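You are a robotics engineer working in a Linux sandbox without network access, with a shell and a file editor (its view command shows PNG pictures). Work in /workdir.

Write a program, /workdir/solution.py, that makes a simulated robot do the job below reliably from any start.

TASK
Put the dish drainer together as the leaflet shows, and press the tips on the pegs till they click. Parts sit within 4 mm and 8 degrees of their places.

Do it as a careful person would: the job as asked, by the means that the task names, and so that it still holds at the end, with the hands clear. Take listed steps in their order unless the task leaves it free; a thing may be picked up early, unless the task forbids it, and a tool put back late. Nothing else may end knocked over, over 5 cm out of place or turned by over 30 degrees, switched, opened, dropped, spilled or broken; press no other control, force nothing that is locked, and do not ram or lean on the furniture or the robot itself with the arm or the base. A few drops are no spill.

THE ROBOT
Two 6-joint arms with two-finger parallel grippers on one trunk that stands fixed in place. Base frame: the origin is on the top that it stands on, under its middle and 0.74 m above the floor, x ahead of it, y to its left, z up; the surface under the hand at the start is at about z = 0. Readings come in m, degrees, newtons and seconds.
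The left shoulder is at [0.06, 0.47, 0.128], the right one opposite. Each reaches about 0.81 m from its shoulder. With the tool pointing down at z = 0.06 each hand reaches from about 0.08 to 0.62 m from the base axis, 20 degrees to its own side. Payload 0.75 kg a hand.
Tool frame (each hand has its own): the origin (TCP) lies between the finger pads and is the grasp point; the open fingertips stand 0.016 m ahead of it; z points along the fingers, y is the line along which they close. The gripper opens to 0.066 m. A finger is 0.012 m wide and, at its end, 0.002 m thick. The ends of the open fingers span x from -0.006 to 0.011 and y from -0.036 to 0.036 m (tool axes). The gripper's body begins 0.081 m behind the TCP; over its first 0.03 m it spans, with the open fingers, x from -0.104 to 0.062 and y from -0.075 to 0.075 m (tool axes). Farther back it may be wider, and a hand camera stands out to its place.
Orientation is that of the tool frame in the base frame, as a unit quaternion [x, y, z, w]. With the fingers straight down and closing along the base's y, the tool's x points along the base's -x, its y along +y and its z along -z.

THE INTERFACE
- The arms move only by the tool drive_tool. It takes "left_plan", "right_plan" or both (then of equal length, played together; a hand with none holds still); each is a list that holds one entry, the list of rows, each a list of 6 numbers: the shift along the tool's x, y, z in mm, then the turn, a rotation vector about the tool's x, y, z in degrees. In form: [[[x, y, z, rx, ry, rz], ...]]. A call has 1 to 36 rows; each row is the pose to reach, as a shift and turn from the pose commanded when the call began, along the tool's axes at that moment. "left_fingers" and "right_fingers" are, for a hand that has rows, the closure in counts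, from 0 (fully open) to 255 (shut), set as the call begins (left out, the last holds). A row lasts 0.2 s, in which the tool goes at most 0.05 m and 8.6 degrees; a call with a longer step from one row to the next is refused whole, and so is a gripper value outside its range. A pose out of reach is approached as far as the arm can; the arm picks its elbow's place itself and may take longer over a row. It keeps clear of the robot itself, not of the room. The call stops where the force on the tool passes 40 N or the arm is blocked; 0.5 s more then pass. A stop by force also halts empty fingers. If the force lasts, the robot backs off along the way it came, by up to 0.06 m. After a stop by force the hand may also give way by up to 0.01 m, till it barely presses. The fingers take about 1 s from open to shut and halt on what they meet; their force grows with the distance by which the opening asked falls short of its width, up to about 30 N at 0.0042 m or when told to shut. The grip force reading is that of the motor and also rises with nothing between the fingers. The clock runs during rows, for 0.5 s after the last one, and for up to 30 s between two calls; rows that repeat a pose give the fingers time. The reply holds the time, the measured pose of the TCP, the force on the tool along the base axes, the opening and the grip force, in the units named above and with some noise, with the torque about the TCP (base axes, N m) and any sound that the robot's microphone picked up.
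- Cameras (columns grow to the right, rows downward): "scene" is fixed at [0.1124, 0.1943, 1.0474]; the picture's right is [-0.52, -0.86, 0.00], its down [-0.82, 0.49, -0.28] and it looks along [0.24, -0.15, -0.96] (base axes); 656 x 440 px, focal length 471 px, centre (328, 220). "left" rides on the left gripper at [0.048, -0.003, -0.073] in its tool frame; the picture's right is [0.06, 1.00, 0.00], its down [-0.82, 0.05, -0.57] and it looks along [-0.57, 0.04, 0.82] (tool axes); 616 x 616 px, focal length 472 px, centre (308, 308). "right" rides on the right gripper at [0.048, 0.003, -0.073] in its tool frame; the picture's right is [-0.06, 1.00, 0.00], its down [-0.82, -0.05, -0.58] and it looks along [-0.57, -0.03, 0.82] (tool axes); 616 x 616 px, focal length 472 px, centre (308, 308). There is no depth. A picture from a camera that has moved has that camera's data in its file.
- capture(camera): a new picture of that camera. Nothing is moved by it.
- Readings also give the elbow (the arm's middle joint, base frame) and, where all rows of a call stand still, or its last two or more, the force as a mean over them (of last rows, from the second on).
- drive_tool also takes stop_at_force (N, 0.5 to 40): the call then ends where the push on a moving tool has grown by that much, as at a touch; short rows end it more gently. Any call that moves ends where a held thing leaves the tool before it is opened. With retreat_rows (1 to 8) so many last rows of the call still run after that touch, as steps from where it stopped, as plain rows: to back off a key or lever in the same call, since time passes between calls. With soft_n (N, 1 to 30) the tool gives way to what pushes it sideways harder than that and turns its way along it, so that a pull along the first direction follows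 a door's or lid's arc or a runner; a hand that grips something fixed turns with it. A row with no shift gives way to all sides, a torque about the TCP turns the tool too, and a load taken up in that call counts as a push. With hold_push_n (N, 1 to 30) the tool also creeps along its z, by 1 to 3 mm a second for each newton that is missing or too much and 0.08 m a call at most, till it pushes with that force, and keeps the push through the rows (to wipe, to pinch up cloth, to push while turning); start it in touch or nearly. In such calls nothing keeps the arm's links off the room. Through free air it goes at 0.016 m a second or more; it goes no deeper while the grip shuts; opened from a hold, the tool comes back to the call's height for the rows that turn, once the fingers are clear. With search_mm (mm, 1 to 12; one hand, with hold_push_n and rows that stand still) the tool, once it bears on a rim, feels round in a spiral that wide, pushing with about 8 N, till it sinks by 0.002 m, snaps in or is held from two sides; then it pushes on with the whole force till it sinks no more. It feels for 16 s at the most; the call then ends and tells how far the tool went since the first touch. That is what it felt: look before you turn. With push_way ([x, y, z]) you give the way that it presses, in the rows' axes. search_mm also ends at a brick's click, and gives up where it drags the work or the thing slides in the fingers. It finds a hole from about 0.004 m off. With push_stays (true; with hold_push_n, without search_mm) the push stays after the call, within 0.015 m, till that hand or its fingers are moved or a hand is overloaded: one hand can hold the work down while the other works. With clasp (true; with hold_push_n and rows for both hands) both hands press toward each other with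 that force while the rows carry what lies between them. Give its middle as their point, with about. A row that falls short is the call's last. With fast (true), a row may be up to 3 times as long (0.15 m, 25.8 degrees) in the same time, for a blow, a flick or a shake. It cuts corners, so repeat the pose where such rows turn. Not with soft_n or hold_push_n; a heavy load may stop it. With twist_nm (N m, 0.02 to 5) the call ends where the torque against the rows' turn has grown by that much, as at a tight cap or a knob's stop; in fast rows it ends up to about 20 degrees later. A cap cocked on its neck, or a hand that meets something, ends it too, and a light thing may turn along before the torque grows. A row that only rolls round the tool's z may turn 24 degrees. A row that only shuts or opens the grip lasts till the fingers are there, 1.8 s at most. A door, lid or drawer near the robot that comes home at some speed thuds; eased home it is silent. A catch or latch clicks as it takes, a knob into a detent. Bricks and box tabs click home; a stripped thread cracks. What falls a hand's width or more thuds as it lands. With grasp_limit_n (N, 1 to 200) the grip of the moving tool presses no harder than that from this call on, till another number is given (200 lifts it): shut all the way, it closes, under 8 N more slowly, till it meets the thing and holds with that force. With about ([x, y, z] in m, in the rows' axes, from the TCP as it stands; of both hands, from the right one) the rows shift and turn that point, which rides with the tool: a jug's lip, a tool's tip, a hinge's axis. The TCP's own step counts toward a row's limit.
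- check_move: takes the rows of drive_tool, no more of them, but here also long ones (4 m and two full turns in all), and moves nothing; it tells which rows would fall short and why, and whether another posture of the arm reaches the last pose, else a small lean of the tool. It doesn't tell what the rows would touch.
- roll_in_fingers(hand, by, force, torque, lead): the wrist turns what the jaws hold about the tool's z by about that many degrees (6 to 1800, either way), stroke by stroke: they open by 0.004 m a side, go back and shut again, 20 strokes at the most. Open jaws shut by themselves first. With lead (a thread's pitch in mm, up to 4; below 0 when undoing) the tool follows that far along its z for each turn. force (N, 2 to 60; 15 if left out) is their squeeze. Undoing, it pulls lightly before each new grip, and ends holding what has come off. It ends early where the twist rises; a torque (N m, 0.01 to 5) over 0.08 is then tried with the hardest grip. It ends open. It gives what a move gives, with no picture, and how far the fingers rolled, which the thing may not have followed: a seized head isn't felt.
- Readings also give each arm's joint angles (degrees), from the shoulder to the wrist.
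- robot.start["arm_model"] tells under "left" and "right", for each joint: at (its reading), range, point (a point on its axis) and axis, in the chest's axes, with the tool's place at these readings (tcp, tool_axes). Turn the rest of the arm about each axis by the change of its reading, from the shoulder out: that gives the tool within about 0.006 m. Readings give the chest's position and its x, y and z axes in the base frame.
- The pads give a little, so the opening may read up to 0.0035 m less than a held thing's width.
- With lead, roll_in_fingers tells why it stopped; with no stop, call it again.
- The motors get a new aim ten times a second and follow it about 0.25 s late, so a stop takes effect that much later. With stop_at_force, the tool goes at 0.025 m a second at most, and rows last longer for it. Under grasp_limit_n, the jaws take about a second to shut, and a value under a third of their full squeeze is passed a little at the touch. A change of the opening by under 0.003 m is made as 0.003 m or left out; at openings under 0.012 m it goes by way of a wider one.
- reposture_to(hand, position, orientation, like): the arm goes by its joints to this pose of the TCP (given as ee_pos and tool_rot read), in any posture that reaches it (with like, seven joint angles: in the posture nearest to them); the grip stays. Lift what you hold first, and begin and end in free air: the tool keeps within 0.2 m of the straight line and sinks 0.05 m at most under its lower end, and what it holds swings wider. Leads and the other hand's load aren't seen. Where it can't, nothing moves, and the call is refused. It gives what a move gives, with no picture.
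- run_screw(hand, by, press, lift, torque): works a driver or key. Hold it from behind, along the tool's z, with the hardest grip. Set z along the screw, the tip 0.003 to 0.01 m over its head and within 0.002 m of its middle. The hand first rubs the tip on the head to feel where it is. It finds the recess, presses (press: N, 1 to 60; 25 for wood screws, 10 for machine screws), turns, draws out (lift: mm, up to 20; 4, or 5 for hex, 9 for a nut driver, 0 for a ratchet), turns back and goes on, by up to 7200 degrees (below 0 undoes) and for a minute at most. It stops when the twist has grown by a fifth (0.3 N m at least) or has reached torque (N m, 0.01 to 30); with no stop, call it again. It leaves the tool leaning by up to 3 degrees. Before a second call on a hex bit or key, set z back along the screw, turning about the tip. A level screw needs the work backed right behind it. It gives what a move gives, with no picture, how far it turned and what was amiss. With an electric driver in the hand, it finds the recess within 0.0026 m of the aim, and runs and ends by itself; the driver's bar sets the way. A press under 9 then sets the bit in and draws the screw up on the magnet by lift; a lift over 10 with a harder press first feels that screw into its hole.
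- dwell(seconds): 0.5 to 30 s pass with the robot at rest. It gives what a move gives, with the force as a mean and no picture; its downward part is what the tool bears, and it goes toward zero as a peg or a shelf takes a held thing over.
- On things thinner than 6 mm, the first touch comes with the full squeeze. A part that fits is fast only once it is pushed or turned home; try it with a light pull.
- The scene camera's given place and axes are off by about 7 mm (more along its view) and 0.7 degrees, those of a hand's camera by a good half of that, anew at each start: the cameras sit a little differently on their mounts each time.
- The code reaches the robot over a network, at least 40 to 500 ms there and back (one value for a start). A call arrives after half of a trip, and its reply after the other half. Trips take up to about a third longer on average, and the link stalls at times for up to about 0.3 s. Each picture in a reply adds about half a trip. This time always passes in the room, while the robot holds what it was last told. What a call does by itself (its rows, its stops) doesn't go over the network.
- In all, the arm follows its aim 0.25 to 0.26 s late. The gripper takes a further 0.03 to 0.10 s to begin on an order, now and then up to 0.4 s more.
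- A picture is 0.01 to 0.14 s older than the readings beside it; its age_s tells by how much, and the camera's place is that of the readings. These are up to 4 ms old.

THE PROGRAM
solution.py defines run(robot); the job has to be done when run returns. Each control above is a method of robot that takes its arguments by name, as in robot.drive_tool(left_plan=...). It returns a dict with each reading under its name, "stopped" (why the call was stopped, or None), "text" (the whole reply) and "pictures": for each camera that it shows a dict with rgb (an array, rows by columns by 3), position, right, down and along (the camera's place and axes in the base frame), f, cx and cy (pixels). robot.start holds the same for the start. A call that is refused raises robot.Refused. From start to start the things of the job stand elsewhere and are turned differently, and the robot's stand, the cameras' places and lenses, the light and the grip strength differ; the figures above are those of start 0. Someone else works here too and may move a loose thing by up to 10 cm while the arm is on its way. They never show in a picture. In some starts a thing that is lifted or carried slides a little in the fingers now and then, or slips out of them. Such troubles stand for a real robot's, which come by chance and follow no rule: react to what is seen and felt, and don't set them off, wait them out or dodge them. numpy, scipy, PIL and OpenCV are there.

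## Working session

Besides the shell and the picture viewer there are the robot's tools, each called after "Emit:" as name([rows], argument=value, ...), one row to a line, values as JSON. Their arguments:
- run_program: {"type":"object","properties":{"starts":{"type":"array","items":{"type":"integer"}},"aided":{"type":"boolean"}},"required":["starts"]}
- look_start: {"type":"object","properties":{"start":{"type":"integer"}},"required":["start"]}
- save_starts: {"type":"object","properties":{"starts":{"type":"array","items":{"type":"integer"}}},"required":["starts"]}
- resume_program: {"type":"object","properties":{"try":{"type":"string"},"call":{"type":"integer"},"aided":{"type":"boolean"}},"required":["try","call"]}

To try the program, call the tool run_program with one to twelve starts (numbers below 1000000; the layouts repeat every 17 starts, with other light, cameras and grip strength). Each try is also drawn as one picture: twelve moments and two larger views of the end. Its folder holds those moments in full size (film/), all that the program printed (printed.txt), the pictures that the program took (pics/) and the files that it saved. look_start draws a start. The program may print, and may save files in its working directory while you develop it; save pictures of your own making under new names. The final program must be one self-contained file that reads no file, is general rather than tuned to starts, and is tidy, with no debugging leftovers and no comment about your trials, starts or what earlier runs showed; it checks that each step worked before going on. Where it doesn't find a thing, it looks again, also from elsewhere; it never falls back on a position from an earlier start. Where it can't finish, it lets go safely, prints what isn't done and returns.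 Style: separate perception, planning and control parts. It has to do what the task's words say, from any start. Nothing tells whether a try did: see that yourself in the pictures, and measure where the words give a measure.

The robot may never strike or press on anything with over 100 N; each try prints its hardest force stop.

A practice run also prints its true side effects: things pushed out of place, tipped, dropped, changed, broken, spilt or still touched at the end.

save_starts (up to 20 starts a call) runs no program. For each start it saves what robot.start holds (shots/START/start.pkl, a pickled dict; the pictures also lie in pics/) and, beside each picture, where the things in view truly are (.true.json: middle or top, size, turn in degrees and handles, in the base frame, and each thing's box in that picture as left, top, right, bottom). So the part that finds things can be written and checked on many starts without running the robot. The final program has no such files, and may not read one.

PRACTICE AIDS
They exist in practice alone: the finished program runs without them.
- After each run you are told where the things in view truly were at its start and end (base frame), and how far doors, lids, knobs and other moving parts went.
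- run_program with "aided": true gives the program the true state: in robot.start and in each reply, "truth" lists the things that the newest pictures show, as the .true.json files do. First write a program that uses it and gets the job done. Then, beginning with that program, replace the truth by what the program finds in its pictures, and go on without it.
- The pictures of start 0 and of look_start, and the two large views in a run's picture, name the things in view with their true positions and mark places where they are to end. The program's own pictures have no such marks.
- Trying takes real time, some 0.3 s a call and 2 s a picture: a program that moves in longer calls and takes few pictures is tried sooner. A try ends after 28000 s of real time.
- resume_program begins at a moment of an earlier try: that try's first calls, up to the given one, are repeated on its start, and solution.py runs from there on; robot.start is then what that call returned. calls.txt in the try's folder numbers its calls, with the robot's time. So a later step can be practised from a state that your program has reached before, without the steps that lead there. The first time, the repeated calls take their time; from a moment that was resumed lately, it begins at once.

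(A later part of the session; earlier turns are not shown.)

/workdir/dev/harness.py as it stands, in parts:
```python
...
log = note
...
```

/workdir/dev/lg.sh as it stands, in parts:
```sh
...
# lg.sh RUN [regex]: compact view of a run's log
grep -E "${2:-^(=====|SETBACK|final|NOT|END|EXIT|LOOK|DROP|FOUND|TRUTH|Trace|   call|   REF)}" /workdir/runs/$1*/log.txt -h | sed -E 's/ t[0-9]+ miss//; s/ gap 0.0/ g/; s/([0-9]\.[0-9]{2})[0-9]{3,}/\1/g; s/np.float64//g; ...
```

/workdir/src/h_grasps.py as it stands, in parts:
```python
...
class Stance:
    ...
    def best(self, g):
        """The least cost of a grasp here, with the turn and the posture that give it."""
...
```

```bash
cd /workdir && c() { sed -E 's/ t[0-9]+ miss//; s/ gap 0.0/ g/; s/([0-9]\.[0-9]{2})[0-9]{3,}/\1/g; s/np.float64//g; s/  +/ /g; s/\[ /[/g; s/ \]/]/g' | cut -c1-150; }; awk '/===== cup/,/final cup/' runs/029_start40/log.txt | grep -v scene | c; echo; awk '/===== tip/,0' runs/029_start32/log.txt | grep -v scene | grep -E "=====|closed|tip|down|SET" | c | head -40; cat > dev/sl3.py <<'EOF'
import sys,re,glob,numpy as np
out=[]
for f in sorted(sum([glob.glob(f'/workdir/runs/{r}*/log.txt') for r in sys.argv[1:]],[])):
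    on=False
    for l in open(f):
        if l.startswith('====='): name=l.split()[1]; on=False
        if l.startswith('  closed'): on=True; best=(0,'')
        if on and l.startswith('     pic') and name in l and 'holder' not in l:
            m=re.search(r'score (\S+).*\[([^\]]*)\] \[([^\]]*)\]',l); d=np.array(m.group(2).split(),float); r=np.array(m.group(3).split(),float)
            if float(m.group(1))>.3: best=max(best,(abs(d[2]),'d %s r %s'%(d.round(1),r.round(1))))
        if on and l.startswith('  over'): on=False; out.append((best[0],f.split('/')[-2],name,best[1]))
out.sort(reverse=True); print(len(out), np.percentile([o[0] for o in out],[50,90,99]))
for o in out[:12]: print('%.1f'%o[0],*o[1:])
EOF
python dev/sl3.py 019 021 022 027 029
```

```text
===== cup right to base pitch 10 cost 0.1
 pic 85 right cup score 0.69 seen 3144 share 0.81 strain 2.8 [-0.3 -0.1 1.08] [-0.03 0.05 0.24]
 at c260 [-0.14 1.05 0.36] [-0.2 0. 0.1] F [1.0, -0.8, 3.1] g66
 closed c261 [-0.78 1.83 -0.38] [-0. 0.1 0.5] F [1.8, -0.2, 4.6] g51
 pic 86 left base score 0.57 seen 4286 share 0.40 strain 15.5 [-2.97 -2. -2.95] [-0.14 -0.41 -0.37]
 pic 86 left cup score 0.29 seen 1214 share 0.90 strain 23.4 [1.43 6.82 -6.55] [6.32 -0.16 -1.81]
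 pic 86 left cup score 0.73 seen 1428 share 0.90 strain 22.3 [-2.04 -9.45 -15.41] [-5.48 0.73 0.4]
 pic 87 right base score 0.69 seen 415 share 0.03 strain 1.0 [0.64 0.11 -0.58] [0.06 -0.03 0.03]
 pic 87 right cup score 0.63 seen 3155 share 0.71 strain 16.7 [-0.85 -0.67 -0.83] [0.11 -0.53 0.42]
 rel sd [0.18 0.3 0.22] {'base': [0.56, None], 'cup': [0.72, 0.62]}
 pic 88 left base score 0.67 seen 2294 share 0.24 strain 2.3 [1.41 -0.6 0.16] [0. -0.15 0.13]
 pic 88 left cup score 0.71 seen 1112 share 0.97 strain 2.5 [-0.4 2.18 0.66] [0.88 -0.09 0.44]
 pic 89 right base score 0.59 seen 422 share 0.03 strain 1.3 [-0.27 0.44 0.03] [0.05 0.02 0.09]
 pic 89 right cup score 0.68 seen 3175 share 0.72 strain 25.8 [0.29 -1.9 -0.7] [-0.73 -0.02 -0.4]
 pic 89 right cup score 0.68 seen 3169 share 0.72 strain 0.2 [0.28 -1.97 -0.68] [-0.79 -0.01 -0.42]
 rel sd [0.73 0.64 0.45] {'base': [0.66, None], 'cup': [0.70, 0.68]}
 over c282 [0.02 -0.44 4.22] [-0.3 -0.2 0.1] F [-0.2, 0.8, -5.3] g51
 tap c283 [-0.44 -0.97 -8.23] [-0.2 0.2 0.1] F [-0.3, 0.1, 2.6] g51
 down c284 [0.57 -0.16 0.31] [-0.1 -0.2 0.1] F [0.5, 3.5, 9.2] g51
 pic 90 left base score 0.65 seen 2246 share 0.24 strain 0.3 [0.02 -0.01 -0.07] [-0.01 -0.05 -0.08]
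 pic 90 left cup score 0.67 seen 1030 share 0.85 strain 0.9 [-0.73 1.46 0.56] [0.44 0.14 0.02]
 pic 91 right base score 0.58 seen 412 share 0.03 strain 0.8 [-0.36 0.27 0.05] [0.06 -0. 0.02]
 pic 91 right cup score 0.69 seen 3176 share 0.72 strain 7.4 [0.63 -1.29 -0.48] [-0.4 -0.16 -0.02]
 rel sd [0.15 0.51 0.21] {'base': [0.64, None], 'cup': [0.66, 0.68]}
 foot c286 [0.17 0.99 0.84] [0.1 -0.3 0.2] F [0.5, 3.5, 9.2] g51
 pic 92 left base score 0.67 seen 2239 share 0.24 strain 0.3 [0.21 -0.06 -0.1] [-0. -0.04 -0.02]
 pic 92 left cup score 0.69 seen 1074 share 0.89 strain 2.6 [-0.33 0.22 0.46] [0.34 -0.23 0.3]
 pic 93 right base score 0.63 seen 2871 share 0.23 strain 4.1 [0.03 -0.13 0.14] [0.04 0.11 0.2]
 pic 93 right cup score 0.71 seen 2762 share 0.75 strain 3.7 [0.14 0.55 0.17] [-0.07 -0.05 -0.27]
final cup [0.68, 0.71] 0.8 mm 0.4 deg

===== tip 1 left to peg 1 pitch 20 cost 3.4
 pic 118 left tip score 0.79 seen 369 share 1.00 strain 0.5 [-0.31 0.94 -0.34] [0.02 0. -0.]
 closed c365 [-0.3 0.02 -0.27] [0.2 -0.2 -0.3] F [4.1, -6.1, 0.2] g161
 pic 119 right tip score 0.68 seen 100 share 0.61 strain 1.0 [0.94 -1.39 -0.93] [-1.75 -0.18 -0.01]
 pic 120 left tip score 0.66 seen 244 share 0.55 strain 1.0 [-0.29 0.76 -0.6] [1.98 0. -0.]
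 rel sd [0.32 0.15 0.27] {'base': [0.37, 0.58], 'peg 1': [0.61, 0.50], 'tip 1': [0.67, 0.66]}
 pic 121 right tip score 0.60 seen 102 share 0.62 strain 0.2 [-0.03 -0.11 0.13] [-0.55 0.34 -0.]
 pic 122 left tip score 0.51 seen 253 share 0.55 strain 0.1 [0.12 0.08 -0.08] [0.27 -0.28 0.]
 rel sd [0.32 0.17 0.28] {'base': [0.35, 0.57], 'peg 1': [0.61, 0.65], 'tip 1': [0.59, 0.50]}
 pic 123 left tip score 0.59 seen 467 share 1.00 strain 8.1 [-0.57 -0.01 -0.32] [-0.1 -1.24 -0.02]
===== tip 3 right to peg 2 pitch 30 cost 4.1
 pic 125 right tip score 0.59 seen 439 share 1.00 strain 0.4 [-0.94 0.52 -0.36] [0.02 -0.01 0.]
 closed c402 [0.64 0.07 0.82] [0.2 0.1 0.2] F [7.6, 6.5, 0.7] g161
 pic 126 left tip score 0.67 seen 233 share 1.00 strain 1.7 [0.13 1.15 -1.97] [0.5 -0.46 0.01]
 pic 127 right tip score 0.54 seen 272 share 0.72 strain 2.7 [-1.3 -0.05 0.67] [-0.07 0.47 0.]
 rel sd [0.68 0.28 0.24] {'base': [0.54, 0.50], 'peg 2': [0.60, None], 'tip 3': [0.66, 0.53]}
 pic 128 left tip score 0.62 seen 240 share 1.00 strain 0.2 [0.26 0.44 -0.26] [0.27 -0.29 0.]
 pic 129 right tip score 0.40 seen 272 share 0.71 strain 5.2 [-0.29 -0.33 0.2] [0.34 0.35 0.04]
 pic 129 right tip score 0.40 seen 260 share 0.66 strain 14.7 [1.84 -0.92 7.16] [-1.75 -6.45 -0.]
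 rel sd [0.64 0.28 0.26] {'base': [0.55, 0.49], 'peg 2': [0.64, None], 'tip 3': [0.61, 0.40]}
 pic 130 right tip score 0.52 seen 448 share 1.00 strain 2.1 [0.6 -0.19 -0.08] [1.25 -0.42 0.]
===== tip 2 right to table pitch 0 cost 2.8
 pic 132 right tip score 0.57 seen 412 share 1.00 strain 0.1 [-1.02 -0.18 -0.06] [0. -0.02 0.]
 closed c439 [0.55 -1.69 -0.92] [-0.2 0. -0.1] F [0.0, 0.6, 6.4] g163
 pic 133 left tip score 0.56 seen 131 share 0.75 strain 1.0 [1.02 -1.24 -0.6] [0.1 -0.35 0.01]
 pic 134 right tip score 0.64 seen 223 share 0.51 strain 1.0 [-0.8 -0.19 -0.79] [-0.02 0.68 0.]
 rel sd [0.67 0.58 0.64] {'tip 2': [0.56, 0.63]}
 down c445 [-0.04 -1.05 -1.2] [-0. 0. -0.1] F [1.1, -0.1, 5.7] g163
===== tip 2 left to peg 3 pitch 10 cost 2.9
 pic 136 left tip score 0.68 seen 374 share 1.00 strain 0.2 [-1.3 -0.06 -0.1] [-0. -0. -0.]
 closed c456 [0.26 0.23 -1.55] [0.2 0. 0.2] F [-2.3, 7.3, 1.3] g161
 pic 137 right tip score 0.65 seen 85 share 0.49 strain 0.2 [0.02 -0.25 -0.34] [-0.63 0.99 -0.01]
 pic 138 left tip score 0.67 seen 234 share 0.51 strain 2.5 [0.27 0.97 -0.26] [1.01 -0.78 0.02]
 rel sd [0.37 0.17 0.38] {'base': [0.49, 0.49], 'peg 3': [0.40, 0.54], 'tip 2': [0.65, 0.67]}
 pic 139 right tip score 0.67 seen 90 share 0.50 strain 0.1 [-0.22 -0.07 0.08] [-0.26 0.57 -0.]
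 pic 140 left tip score 0.59 seen 238 share 0.51 strain 0.8 [0.46 -0.03 0.23] [-0.01 -0.74 0.01]
 rel sd [0.38 0.19 0.33] {'base': [0.47, 0.50], 'peg 3': [0.36, 0.55], 'tip 2': [0.67, 0.58]}
 pic 141 left tip score 0.57 seen 467 share 1.00 strain 3.7 [-0.29 0. -0.58] [0.32 1.14 -0.]
421 [0.97  2.02  6.712]
15.4 029_start40 cup d [ -2.   -9.4 -15.4] r [-5.5  0.7  0.4]
7.9 029_start35 divider d [-1.5 -1.9 -7.9] r [ 0.1  0.8 -0.6]
7.2 029_start32 tip d [ 1.8 -0.9  7.2] r [-1.8 -6.4 -0. ]
7.0 027_start27 cup d [-0.6  1.9 -7. ] r [-0.9 -0.3 -0.3]
7.0 021_start18 hoop d [2.5 0.3 7. ] r [-0.4  0.5 -0.9]
5.8 019_start7 divider d [ 1.2 -1.3 -5.8] r [ 0.3 -1.7  2.5]
4.2 029_start31 hoop d [-3.3  4.8 -4.2] r [ 1.  -0.6  0.2]
3.9 029_start32 hoop d [ 9.2  2.4 -3.9] r [ 2.3 -1.2 -0. ]
3.8 029_start35 tip d [-2.2  0.7 -3.8] r [ 0.4 -0.8 -0. ]
3.6 027_start27 hoop d [-3.4 -8.2  3.6] r [-4.4  2.  -4.5]
3.4 019_start7 hoop d [ 2.9 -3.8  3.4] r [-1.  -1.4  0.4]
3.4 019_start11 hoop d [ 2.4  8.2 -3.4] r [ 6.7 -1.2  0.8]
```

```bash
cd /workdir; ls; wc -l src/*.py; cat build.sh; ls dev; ls tries 2>/dev/null | tail -5
```

```text
__pycache__
build.sh
dev
old
pics
runs
shots
solution.py
src
start0
v
   116 src/a1_geometry.py
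    70 src/a2_linkage.py
   343 src/b_shapes.py
   242 src/c_vision.py
   100 src/d_belief.py
   291 src/e_world.py
   144 src/f_search.py
   182 src/g_planner.py
   217 src/h_grasps.py
   159 src/i_arm.py
   274 src/j_scout.py
   340 src/k_handle.py
   118 src/l_job.py
  2596 total
#!/bin/bash
# build.sh [extra dev files]: concatenates src into solution.py
cd /workdir; cat src/*.py "$@" > solution.py; python -m py_compile solution.py && wc -l solution.py
a1.py
a2.py
a3.py
a4.py
b0.pkl
b1.pkl
b2.pkl
b3.pkl
b4.pkl
c1.py
c2.py
c3.py
c4.py
c5.py
cal.pkl
cal2.pkl
drops.py
e1.py
e2.py
e3.py
e4.py
e5.py
e6.py
ed.py
f1.py
f2.py
fl.py
g1.py
g2.py
g3.py
g4.py
g5.py
harness.py
k1.py
k2.py
k3.py
kin.py
lg.sh
lib.py
m1.py
m10.py
m11.py
m12.py
m13.py
m14.py
m2.py
m3.py
m4.py
m5.py
m6.py
m7.py
m8.py
m9.py
meas.py
mont.py
n1.py
n2.py
n3.py
p1.py
p2.py
p3.py
p4.py
p5.py
p6.py
p7.py
p8.py
pd.py
q1.py
q2.py
r1.py
r2.py
r3.py
r4.py
resume.txt
s1.py
see.py
shapes0.py
sl.py
sl2.py
sl3.py
st.py
t1.py
t10.py
t11.py
t2.py
t3.py
t4.py
t5.py
t6.py
t7.py
t8.py
t9.py
tp.py
u.py
x0.py
x1.py
xlib.py
```

```bash
cd /workdir; cat src/e_world.py
```

```text
# ======================================================================================
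# Perception 3: the world as far as it is known, kept up from readings and pictures.
# ======================================================================================

SIDES = ('left', 'right')
LEAST_SCORE, GOOD_SCORE = 0.22, 0.45
ROUND = ('peg', 'tip')
DEPTHS = {'hoop holder': 24, 'peg holder': 24, 'base': 20, 'cup': 86, 'peg': 10}  # mm that a part sits in each
FLIPS = {**dict.fromkeys(('base', 'peg holder'), spin('z', 180)),
         **{kind: pose(2 * SHAPES[kind].middle) @ spin('y', 180) for kind in ('cup', 'divider', 'peg', 'tip')}}


def other(side):
    return SIDES[1 - SIDES.index(side)]


def freedom(kind):
    """For each of its axes, whether a turn about it makes any difference to a thing."""
    return np.array([1, 1, 0.002 if kind in ROUND else 1])


def body_shape(body):
    return Shape(*[prism.loft() for prism in body.prisms])


def finger_shape(side):
    sections = np.vstack([FINGER[:1] * [1, 0, 0, 0, 0], FINGER + [0, -1.5, 1.5, -0.5, 1.5]])
    return Shape(Loft(finger_rings(0, side, sections)[::-1], pitch=50))


ROBOT_SHAPES = {body: body_shape(body) for body in (UPPER_ARM, FOREARM, PALM, SHOULDER_STAND, TRUNK)}
FINGER_SHAPES = {side: finger_shape(side) for side in (1, -1)}


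class World:
    """kinds: what each named thing is. lost: the things whose place isn't known, with all that sits in them.

    hinted: those of them that have a place to be confirmed, each with how much better it fits so than the other way round.
    last_seen: where each lost thing was, if it was ever found.
    haunts: (parent, pose on it) where a part was first taken from and where it was last to go."""

    def __init__(self, robot):
        start = robot.start
        chest = pose(start['chest position'], from_axes(start['chest axes']))
        self.linkages = {side: Linkage(start['arm_model'][side], chest) for side in SIDES}
        self.belief = Belief(self.linkages)
        self.kinds, self.gaps, self.mounts, self.lenses = {}, {}, {}, {}
        for side in SIDES:
            shot = Shot(start['pictures'][side])
            self.gaps[side], self.lenses[side] = start[f'{side}_finger_gap'], (shot.f, shot.centre, shot.blocked.shape)
            self.mounts[side] = inverse(self.linkages[side].first_tool) @ shot.given
            self.belief.put(f'{side} camera', side, self.mounts[side], spread(2.8, 0.45))
        self.mounts['scene'] = Shot(start['pictures']['scene']).given
        self.belief.put('scene camera', None, self.mounts['scene'], spread((6, 6, 12), 0.7))
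        self.claims, self.clicks = {side: [] for side in SIDES}, 0
        self.take_stock()

    def take_stock(self):
        for kind in ('base', 'leaflet', 'hoop holder', 'peg holder', 'cup'):
            self.add(kind, kind, None, np.eye(4), flat_spread(30, 10))
        for k in range(len(HOLDER_PEGS)):
            self.add(f'tip {k + 1}', 'tip', None, np.eye(4), flat_spread(30, 0))
        self.lost, self.hinted, self.last_seen = set(self.kinds), {}, {}
        self.haunts = {}
        for k, x in enumerate(HOLDER_HOOPS):
            self.add(f'hoop {k + 1}', 'tall hoop', 'hoop holder', pose((x * MM, 0, HOLDER_Z * MM)), spread(0.4, (0.3, 1.2, 0.3)))
        for k, x in enumerate(HOLDER_PEGS):
            self.add(f'peg {k + 1}', 'peg', 'peg holder', pose((x * MM, 0, HOLDER_Z * MM)), spread(0.4, (1, 1, 0.01)))
        self.add('divider', 'divider', 'peg holder', pose((HOLDER_DIVIDER * MM, 0, HOLDER_Z * MM)),
                 spread((1.5, 0.5, 0.5), (1.5, 0.5, 0.5)))

    def listen(self, reply):
        self.clicks += any('heard' in line and ('snap' in line or 'click' in line) for line in reply['text'].split('\n'))

    def read(self, reply):
        self.listen(reply)
        for side in SIDES:
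            T = pose(reply[f'{side}_ee_pos'], Rotation.from_quat(reply[f'{side}_tool_rot']).as_matrix())
            self.note_tool(side, T)
            self.gaps[side] = reply[f'{side}_finger_gap']

    def note_tool(self, side, T):
        q = self.linkages[side].solve(T)
        travel = np.abs(q - self.belief.angles[side]).max()
        self.belief.loosen(side, np.diag(JOINT_DRIFT ** 2) * travel)
        self.belief.angles[side] = q

    def add(self, name, kind, parent, local, covariance):
        self.kinds[name] = kind
        self.belief.put(name, parent, local, covariance)

    def chain(self, name):
        """The thing after all that it sits in."""
        return self.chain(self.belief.parent[name]) + [name] if name in self.kinds else []

    def depth(self, name):
        return DEPTHS.get(self.kinds.get(self.belief.parent[name]), 0) * MM

    def lose(self, name):
        self.belief.attach(name, None)
        self.lost.add(name)
        self.last_seen[name] = self.pose(name)

    def known(self):
        return [name for name in self.kinds if (self.lost - set(self.hinted)).isdisjoint(self.chain(name))]

    def standing(self, without=None):
        """The known things that no hand carries, but for one thing and what sits in it."""
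        return [name for name in self.known() if without not in self.chain(name) and not self.holder(self.chain(name)[0])]

    def of_kind(self, kind):
        return [name for name in self.kinds if self.kinds[name] == kind]

    def children(self, parent):
        return [name for name in self.kinds if self.belief.parent[name] == parent]

    def pose(self, name):
        return self.belief.pose(name)

    def middle(self, name):
        return apply(self.pose(name), SHAPES[self.kinds[name]].middle)

    def shape(self, name):
        kind, parent = self.kinds[name], self.belief.parent[name]
        if kind == 'tip' and parent in SIDES:
            return tip_shape(float(np.clip(round(self.gaps[parent] / MM + 0.8, 1), 16, TIP_WIDTH)))
        return SHAPES[kind]

    def load(self, side):
        return next(iter(self.children(side)), None)

    def holder(self, name):
        return self.belief.parent[name] if self.belief.parent[name] in SIDES else None

    def room_round(self, name, T):
        """The least gap to the other known things that a thing would have at this pose."""
        balls = BODIES[self.kinds[name]].balls()
        return min([BODIES[self.kinds[thing]].gaps(moved(inverse(self.pose(thing)) @ T, balls)).min()
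                    for thing in self.standing(name)], default=1.0)

    def arm_bodies(self, side, q):
        frames = self.linkages[side].frames(q)
        return [(UPPER_ARM, frames[1]), (FOREARM, frames[2]), (PALM, frames[-1] @ Linkage.FLANGE)]

    def fixed_bodies(self):
        return [(TRUNK, np.eye(4))] + [(SHOULDER_STAND, pose(linkage.shoulder)) for linkage in self.linkages.values()]

    def arm_shapes(self, side):
        fingers = [(FINGER_SHAPES[s], self.pose(side) @ pose((0, s * self.gaps[side] / 2, 0))) for s in (1, -1)]
        return fingers + [(ROBOT_SHAPES[body], T) for body, T in self.arm_bodies(side, self.belief.joints(side))]

    def robot_shapes(self, camera):
        arms = [item for side in SIDES if side != camera for item in self.arm_shapes(side)]
        return arms + [(ROBOT_SHAPES[body], T) for body, T in self.fixed_bodies()]

    def covers(self, camera, name=None):
        """All that may hide the named thing from a camera, as shapes with their poses in the room."""
        things = [(SHAPES[self.kinds[thing]], self.pose(thing)) for thing in self.known() if thing != name]
        return things + self.robot_shapes(camera)

    def block_fingers(self, lens, side):
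        mount, doubt = self.belief.expect(side, f'{side} camera')
        margin = 4 + 1.5 * lens.f * np.sqrt(np.diag(doubt)[:3].max()) / 0.09
        for s in (1, -1):
            rings = apply(inverse(mount), finger_rings(self.gaps[side], s) * MM)
            for k in range(len(rings) - 1):
                lens.block(rings[k:k + 2].reshape(-1, 3), margin)

    def lens(self, side):
        f, centre, size = self.lenses[side]
        lens = Lens(f, centre, np.zeros(size, np.uint8), UP)
        self.block_fingers(lens, side)
        return lens

    def develop(self, camera, picture):
        """Makes a picture the current one: the belief's 'picture' is then its camera's frame."""
        shot = Shot(picture)
        shot.camera = camera
        swung = np.eye(4) if camera in SIDES else inverse(self.mounts[camera]) @ shot.given
        self.belief.put('picture', f'{camera} camera', swung, spread(0.3, 0.06))
        if camera in SIDES:
            self.note_tool(camera, shot.given @ inverse(self.mounts[camera]))
            self.block_fingers(shot, camera)
        else:
            back = inverse(self.pose('picture'))
            for shape, T in self.robot_shapes(camera):
                for loft in shape.lofts:
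                    shot.block(apply(back @ T, loft.vertices), 5)
        return shot

    def covers_in(self, shot, name=None):
        back = inverse(self.pose('picture'))
        return [(shape, back @ T) for shape, T in self.covers(shot.camera, name)]

    def unexplained(self, shot, name):
        """The picture without the leaflet's print and the edges of the other known things."""
        shot, back = copy.copy(shot), inverse(self.pose('picture'))
        shot.blocked, shot.fields = shot.blocked.copy(), {}
        for thing in self.standing(name):
            shape, M = self.shape(thing), back @ self.pose(thing)
            i = shape.edges(M, shot.up)[0]
            Q = apply(M, shape.points[i, None] + shape.tangents[i, None] * shape.span[i, None, None] * [[-0.5], [0.5]])
            Q = Q[shot.frames(Q).any(1) & (Q[..., 2] > 0.02).all(1)]
            if thing == 'leaflet':
                shot.block(apply(M, shape.vertices), 2)
            if len(Q):
                margin = 1 + 1.5 * MM * shot.f / np.median(Q[..., 2])
                cv2.polylines(shot.blocked, shot.project(Q).round().astype(np.int32), False, 1, int(2 * margin) + 1)
        return shot

    def match(self, shot, name, slack=0.0):
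        M, covariance = self.belief.expect('picture', name)
        return locate(shot, self.shape(name), M, covariance + slack, self.covers_in(shot, name))

    def slack(self, name):
        """How far a thing may have shifted unnoticed, for where it is."""
        parent, turning = self.belief.parent[name], freedom(self.kinds[name])
        if parent in SIDES:
            return spread(3, 6 * turning, inverse(self.belief.local[name])[:3, 3])
        if parent is None:
            return flat_spread(6, 3 * turning[2]) if lean_of(self.pose(name)) < 1 else spread(4, 4 * turning)
        return spread((1.0, 0.8, 0.3) if name in ('cup', 'divider') else (0.4, 0.4, 0.1), 1.8 * turning, (0, 0, 0.01))

    def set_down(self, name, parent, local):
        """Notes that a part was let go in a seat."""
        self.belief.put(name, parent, local, np.zeros((6, 6)))
        self.belief.loosen(name, self.slack(name))

    def ground(self, name):
        """A fallen part that seems to reach down to about the table touches it."""
        T, vertices = self.pose(name), SHAPES[self.kinds[name]].vertices
        heights = apply(T, vertices)[:, 2]
        low = heights < heights.min() + 1.2 * MM
        if heights.min() < 0.005:
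            rise = np.r_[T[2, :3], np.cross(vertices[low].mean(0), T[2, :3])] / (0.5 * MM)
            self.belief.learn(None, name, Match(T, np.outer(rise, rise), -rise * heights[low].mean() / (0.5 * MM)))

    def misfit(self, name, place):
        """How far a part is from a pose in the room: its middle in m, and in degrees."""
        T, middle = inverse(place) @ self.pose(name), SHAPES[self.kinds[name]].middle
        twist = 0 if self.kinds[name] in ROUND else abs((yaw_of(T) + 90) % 180 - 90)
        return np.linalg.norm(apply(T, middle) - middle), np.hypot(lean_of(T), twist)

    def see(self, shot, name, least=LEAST_SCORE):
        """Measures a thing where it is expected, or near. Gives its score: 0 if it isn't there, None if out of view."""
        match = self.match(shot, name)
        if match.seen < 60 or match.share < 0.12:
            return None
        if match.score < GOOD_SCORE or match.strain > 18:
            wider = self.match(shot, name, self.slack(name))
            gain = wider.score * min(1.0, wider.seen / match.seen) - match.score + (0.08 if match.strain > 18 else 0)
            if gain > 0.05 + 20 / match.seen and wider.score > least + 0.05 and wider.strain < 25:
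                self.belief.loosen(name, self.slack(name))
                match = wider
        if match.score < least or match.strain > 30:
            return 0.0 if match.share > 0.35 else None
        self.belief.learn('picture', name, match)
        return match.score

    def see_chain(self, shot, name, least=LEAST_SCORE):
        """Measures what a thing sits in, then the thing."""
        return [self.see(shot, thing, least) for thing in self.chain(name)][-1]

    def may_be_reversed(self, name):
        if name in self.haunts:
            return self.kinds[name] in FLIPS
        return name in ('base', 'peg holder') and name not in self.last_seen

    def choose_way_round(self, shot, name):
        """Of a thing that looks much the same from both ends, takes the way round that fits better."""
        fits, flip = [], FLIPS[self.kinds[name]]
        for turned in (np.eye(4), flip):
            before = self.belief.state()
            self.belief.attach(name, None, turned)
            self.see(shot, name)
            fits.append(sum(self.match(shot, thing).evidence for thing in [name] + self.children(name)))
            self.belief.restore(before)
        note('  way round', name, fits, self.hinted[name])  # dev
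        lead = self.hinted[name] + fits[0] - fits[1]
        if lead < 0:
            self.belief.attach(name, None, flip)
        self.hinted[name] = abs(lead)

    def tallness(self, shot, hoop):
        """How much better a hoop fits as a tall one than as a low one."""
        M, covariance = self.belief.expect('picture', hoop)
        covers = self.covers_in(shot, hoop)
        tall, low = (locate(shot, SHAPES[kind], M, covariance, covers).score for kind in ('tall hoop', 'low hoop'))
        return tall - low
```

```bash
cd /workdir; cat src/k_handle.py
```

```text
# ======================================================================================
# Control 3: taking a part, and fitting it into its seat.
# ======================================================================================

GRIP_PUSH, FULL_PUSH = 24, 40  # newtons on a tip that is held, and on one that is pressed from above
WELL_ON = 0.005  # a tip that stands higher than this over its seat is only perched on its stud


class Errand:
    """One part's way through one hand."""

    def __init__(self, crew, plan):
        self.crew, self.world, self.belief = crew, crew.world, crew.world.belief
        self.name, self.grasp, self.turned, self.seat = plan.name, plan.grasp, plan.turned, plan.seat
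        self.side, self.arm, self.kind = plan.side, crew.arms[plan.side], crew.world.kinds[plan.name]
        self.earlier_clicks, self.prodded = self.world.clicks, None

    @property
    def is_loaded(self):
        return self.world.load(self.side) == self.name

    @property
    def snaps(self):
        return self.kind == 'tip' and self.seat.parent is not None

    @property
    def has_clicked(self):
        return self.snaps and self.world.clicks > self.earlier_clicks

    @property
    def has_arrived(self):
        if self.seat.parent is None or self.belief.parent[self.name] != self.seat.parent:
            return False
        return self.has_clicked or self.seat.holds(self.world, self.name, (WELL_ON + MM, 10) if self.snaps else TOLERANCE)

    def run(self):
        if not self.has_arrived:
            if not self.is_loaded:
                self.take()
            self.carry()
            if not self.seat.aloft:
                self.put()
        if self.snaps:
            self.press_home()

    def check_grip(self):
        if self.arm.gap < EMPTY_GAP:
            raise Failed(f'the {self.name} has left the fingers')

    def withdraw(self):
        """After a setback: gets clear of what is near, with the part if it is still held."""
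        arm, self.prodded = self.arm, None
        arm.planner.mishaps.append(arm.joints)
        if self.is_loaded and self.has_clicked:
            self.release()
        elif self.is_loaded:
            arm.retreat(lambda share: raised(arm.tool, share * (self.seat.depth + HOVER)))
        else:
            if EMPTY_GAP < arm.gap < self.grasp.ajar:
                arm.set_gap(self.grasp.ajar)
            arm.retreat(lambda share: arm.tool @ pose((0, 0, -share * BACK_OFF)))

    # Taking

    def grasp_pose(self, back=0.0):
        return self.world.pose(self.name) @ self.turned @ self.grasp.tool @ pose((0, 0, -back))

    def take(self):
        """Takes the part from where it stands or lies, or from the other hand."""
        arm, world, name = self.arm, self.world, self.name
        giver, origin = world.holder(name), present_seat(world, name)
        if giver:
            world.claims[giver] = [self.belief.joints(giver)]
        self.approach(origin.depth)
        world.haunts[name] = world.haunts.get(name, [(origin.parent, origin.local)])[:1] + [(self.seat.parent, self.seat.local)]
        self.reach(lies_flat=not giver and lean_of(world.pose(name)) > 45)
        arm.set_gap(0)
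        show('closed', arm, self.grasp_pose())  # dev
        if not max(EMPTY_GAP, self.grasp.width - 7 * MM) < arm.gap < self.grasp.width + 6 * MM:
            raise Missing(name)
        self.belief.attach(name, self.side, self.turned)
        self.belief.loosen(name, world.slack(name) / 6)
        if giver:
            self.crew.arms[giver].unclasp()
            self.crew.arms[giver].back_off()
            self.crew.drop_claims()
        else:
            arm.slide(raised(arm.tool, origin.depth + HOVER), 0.008)
        self.check_grip()

    def approach(self, depth):
        """Goes before the part and looks at it once more."""
        arm, world, planned = self.arm, self.world, self.grasp_pose()
        self.crew.claim(self.side, stations(planned, depth)[::3])
        arm.set_gap(self.grasp.wide)
        if not self.crew.go(self.side, [arm.linkage.solve(self.grasp_pose(BACK_OFF))]):
            raise Failed(f'there is no free way to the {self.name}')
        root = world.chain(self.name)[0]
        self.belief.loosen(root, world.slack(root) / 4)
        if not world.see_chain(self.crew.look(self.side), self.name):
            raise Missing(self.name)
        if not is_near(self.grasp_pose(), planned, 0.015, 10):
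            raise Failed(f'the {self.name} has been shifted')

    def reach(self, lies_flat):
        """Brings the open fingers round the part; for one that lies flat, down to what it lies on."""
        arm, goal = self.arm, raised(self.grasp_pose(), 0.002 * lies_flat)
        arm.slide(self.grasp_pose(0.028), 0.012)
        arm.settle(self.grasp_pose(0.028), 0.002)
        arm.slide(goal, 0.008)
        show('at', arm, goal)  # dev
        if np.linalg.norm(arm.miss(goal)) > 0.007:
            raise Failed(f'the fingers met something on their way to the {self.name}')
        arm.settle(goal, 0.0015, tries=2)
        if lies_flat:
            arm.slide(raised(goal, -0.003), 0.002, touching=True)

    # Fitting

    @property
    def in_hand(self):
        """The part's pose in the tool: as it is held, or as it stands under the fingertips that press it."""
        return self.belief.local[self.name] if self.prodded is None else self.prodded

    @property
    def foot(self):
        return self.in_hand[:3, 3]

    def over_seat(self, height, aside=(0, 0)):
        """The tool's pose that has the part's foot this high over its seat."""
        return pose((*aside, height)) @ self.seat.pose(self.world) @ self.turned @ inverse(self.in_hand)

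    @property
    def height(self):
        return self.arm.miss(self.over_seat(0), self.foot)[2]

    def carry(self):
        """Brings the part over its seat, and measures it there. It may have slid on the way."""
        for _ in range(4):
            cost, self.turned, _ = Hold(self.arm.planner, self.name).at(self.seat).best(0)
            if not np.isfinite(cost):
                raise Failed(f"the {self.name} can't be seated as it lies in the fingers")
            hover = self.over_seat(self.seat.depth + HOVER)
            self.crew.claim(self.side, stations(self.over_seat(0), self.seat.depth)[::3])
            if not self.crew.go(self.side, [self.arm.linkage.solve(hover)]):
                raise Failed(f'there is no free way for the {self.name}')
            if self.measure(camera_moves=True):
                return
        raise Failed(f'the {self.name} keeps sliding in the fingers')

    def put(self):
        if self.seat.parent is None:
            self.lower()
        elif self.snaps:
            self.start_on_stud()
        else:
            self.enter()
            self.lower()
            self.check_foot()
            if self.kind == 'tall hoop':
                self.stand_upright()
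        self.release()

    def measure(self, camera_moves):
        """Measures the part against its seat: with the other hand's camera from the side, and with its own.

        True if the tool can seat it much as planned."""
        self.check_grip()
        world, watcher, planned = self.world, other(self.side), self.over_seat(0)
        scores = {name: [] for name in world.chain(self.seat.parent) + [self.name]}
        for name in scores:
            self.belief.loosen(name, world.slack(name) / (9 if self.belief.parent[name] else 16))
        for count, camera in enumerate((watcher, self.side) * 2):
            doubt = self.belief.expect(self.seat.parent, self.name)[1]
            if count > 1 and np.diag(doubt)[:3].max() < (0.8 * MM) ** 2:
                break
            if camera == watcher and (camera_moves or count > 1):
                shot = self.crew.view(watcher, self.name, doubt, elevations=(20, 55))
            else:
                shot = self.crew.look(camera)
            for name in scores if shot is not None else ():
                scores[name].append(world.see(shot, name))
        note('  rel sd', np.sqrt(np.diag(self.belief.expect(self.seat.parent, self.name)[1]))[:3] * 1000, scores)  # dev
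        self.check_grip()
        for name, seen in scores.items():
            if self.seat.parent and not any(seen) and (0.0 in seen or name == self.name):
                raise Missing(name)
        return is_near(self.over_seat(0), planned, 0.012, 7)

    def line_up(self, attempt, tolerance):
        """Hovers just over the seat's mouth. After a miss, it measures anew."""
        if attempt or self.snaps:
            self.arm.slide(self.over_seat(self.seat.depth + 0.008), 0.006)
            if not self.measure(camera_moves=attempt % 3 == 2):
                self.arm.slide(raised(self.arm.tool, HOVER))
                self.carry()
        hover = self.over_seat(self.seat.depth + 0.003)
        self.arm.slide(hover, 0.004)
        self.arm.settle(hover, tolerance, self.foot)
        self.check_grip()
        show('over', self.arm, self.over_seat(self.seat.depth), self.foot)  # dev
        if np.linalg.norm(self.arm.miss(hover, self.foot)) > 0.006:
            raise Failed(f"the {self.name} can't be brought over its seat")

    def enter(self):
        """Lowers the part lightly until it is felt to be in its seat's mouth."""
        rim = self.seat.depth
        for attempt in range(6):
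            self.line_up(attempt, 0.0009)
            self.arm.slide(self.over_seat(rim - 0.007), 0.0025, touching=True)
            show('tap', self.arm, self.over_seat(rim), self.foot)  # dev
            if self.height > rim - 0.0038:
                self.wiggle(rim - 0.006)
            if self.height < rim - 0.0038:
                return
        raise Failed(f"the {self.name} doesn't go into its seat")

    def wiggle(self, height):
        ring = [0.0015 * np.array([np.cos(a), np.sin(a)]) for a in np.linspace(0, 2 * np.pi, 8)]
        tools = [self.over_seat(height, aside) for aside in ring + [(0, 0)]]
        self.arm.follow(list(self.arm.linkage.solve(np.array(tools))), touching=True)
        show('wiggle', self.arm, self.over_seat(0), self.foot)  # dev

    def lower(self):
        """Goes on down in short steps, as far as the part follows."""
        while self.height > 0.0015:
            before = self.height
            target = max(before - 0.02, -0.003)
            self.arm.slide(self.over_seat(target), 0.005, touching=True)
            show('down', self.arm, self.over_seat(0), self.foot)  # dev
            if self.seat.parent and self.height > max(target + 0.005, 0.002):
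                self.wiggle(max(self.height - 0.008, -0.004))
            if self.height > before - 0.001:
                break
        if self.seat.parent and self.height > 0.005:
            raise Failed(f'the {self.name} sticks on its way into its seat')

    def check_foot(self):
        """A part that has swung in the fingers may have gone down beside its seat."""
        self.measure(camera_moves=False)
        miss = self.arm.miss(self.over_seat(0), self.foot)
        doubt = np.sqrt(np.diag(self.belief.expect(self.seat.parent, self.name)[1])[:2].max())
        show('foot', self.arm, self.over_seat(0), self.foot)  # dev
        if np.linalg.norm(miss[:2]) > 0.006 + 1.5 * doubt:
            raise Failed(f'the {self.name} has gone down beside its seat')

    def stand_upright(self):
        """A tall hoop has play in its sockets, and topples as far as that goes unless it is let go upright."""
        self.arm.settle(self.over_seat(0.001), 0.001, tries=3, touching=True)
        show('upright', self.arm, self.over_seat(0))  # dev

    def release(self):
        self.check_grip()
        self.world.set_down(self.name, self.seat.parent, self.seat.local @ self.turned)
        self.arm.unclasp()
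        if self.snaps:
            self.wipe_off()
        self.arm.back_off()

    def wipe_off(self):
        """A pressed tip may cling to a finger and lift its peg. A stroke down along the peg frees it."""
        arm, world, start = self.arm, self.world, self.arm.tool
        for depth in (0.008, 0.012, 0.016):
            arm.slide(raised(start, -depth), 0.005, touching=True)
            show('wiped', arm, start)  # dev
            arm.slide(raised(start, 0.006), 0.005, touching=True)
            if not self.has_clicked or world.see_chain(self.crew.look(self.side), self.name, GOOD_SCORE - 0.1) != 0:
                return

    # Pressing a tip home: in the grip, and if that isn't enough, from above

    def press_home(self):
        for _ in range(3):
            if not self.has_clicked:
                self.look_at_tip()
                self.press_from_above()
        if not self.has_clicked:
            raise Failed(f"the {self.name} doesn't click")
        self.world.set_down(self.name, self.seat.parent, self.seat.local)

    def start_on_stud(self):
        """Presses the tip till it clicks or is well on. One that catches on the stud is lifted and set anew."""
        rim = self.seat.depth
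        for attempt in range(12):
            self.line_up(attempt, 0.0006)
            self.arm.slide(self.over_seat(rim - 0.002), 0.0017, touching=True)
            show('tap', self.arm, self.over_seat(rim), self.foot)  # dev
            if self.press(GRIP_PUSH) or self.arm.gap < self.grasp.width - 4.5 * MM:
                return
            if -0.012 < self.height < rim - 0.002:
                self.measure(camera_moves=False)
                show('seen', self.arm, self.over_seat(0), self.foot)  # dev
                if self.height < WELL_ON and np.linalg.norm(self.arm.miss(self.over_seat(0), self.foot)[:2]) < 0.004:
                    return
            self.arm.slide(raised(self.arm.tool, rim + 0.003 - self.height), 0.004, touching=True)
        raise Failed(f"the {self.name} doesn't go onto its peg")

    def look_at_tip(self):
        world = self.world
        self.belief.loosen(self.seat.parent, world.slack(self.seat.parent) / 2)
        self.belief.loosen(self.name, spread((0.5, 0.5, 4), 6 * freedom('tip')))
        if not any([world.see_chain(self.crew.look(side), self.name) for side in SIDES]):
            raise Missing(self.name)
        if not self.has_arrived:
            raise Failed(f'the {self.name} is only perched on its peg')

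    def press_from_above(self):
        """Presses on the tip's top with the shut fingertips, the tool leaning as it did to hold it."""
        arm, held = self.arm, inverse(self.grasp.tool)
        up, high = held[:3, 2], max(self.belief.local[self.name][2, 3] - self.seat.local[2, 3], 0.003)
        touch = np.array([PAD_X - 4.5 * MM * np.clip(up[0] / 0.15, -1, 1), 0, FINGERTIP_Z])
        self.prodded = pose(touch - TIP_HEIGHT * MM * up, held[:3, :3])
        arm.set_gap(0)
        arm.slide(self.over_seat(high + 0.012))
        arm.settle(self.over_seat(high + 0.006), 0.001, self.foot)
        arm.slide(self.over_seat(high - 0.001), 0.002, touching=True)
        show('prod %.1f' % (high * 1000), arm, self.over_seat(0), self.foot)  # dev
        self.press(FULL_PUSH)
        arm.slide(raised(arm.tool, 0.008), 0.004, touching=True)
        arm.slide(arm.tool @ pose((0, 0, -0.025)))
        arm.set_gap(self.grasp.wide)

    def press(self, most):
        """Pushes straight down, harder and harder while the tip goes on. True at the click."""
        arm, drift, heights = self.arm, np.zeros(2), []
        for force in range(4, most + 1, 4):
            arm.push(self.over_seat(self.height, -drift), -force * UP)
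            show('press %d' % force, arm, self.over_seat(0), self.foot)  # dev
            miss = arm.miss(self.over_seat(0), self.foot)
            heights.append(miss[2])
            caught = force >= 12 and miss[2] > np.clip(heights[0] - 0.0015, WELL_ON - MM, self.seat.depth - 0.002)
            astray = miss[2] < -0.007 or np.linalg.norm(miss[:2]) > 0.007
            if self.has_clicked or caught or astray or arm.force > 34:
                break
            drift += 0.5 * miss[:2]
        arm.follow([arm.joints], touching=True)
        show('eased', arm, self.over_seat(0), self.foot)  # dev
        return self.has_clicked
```

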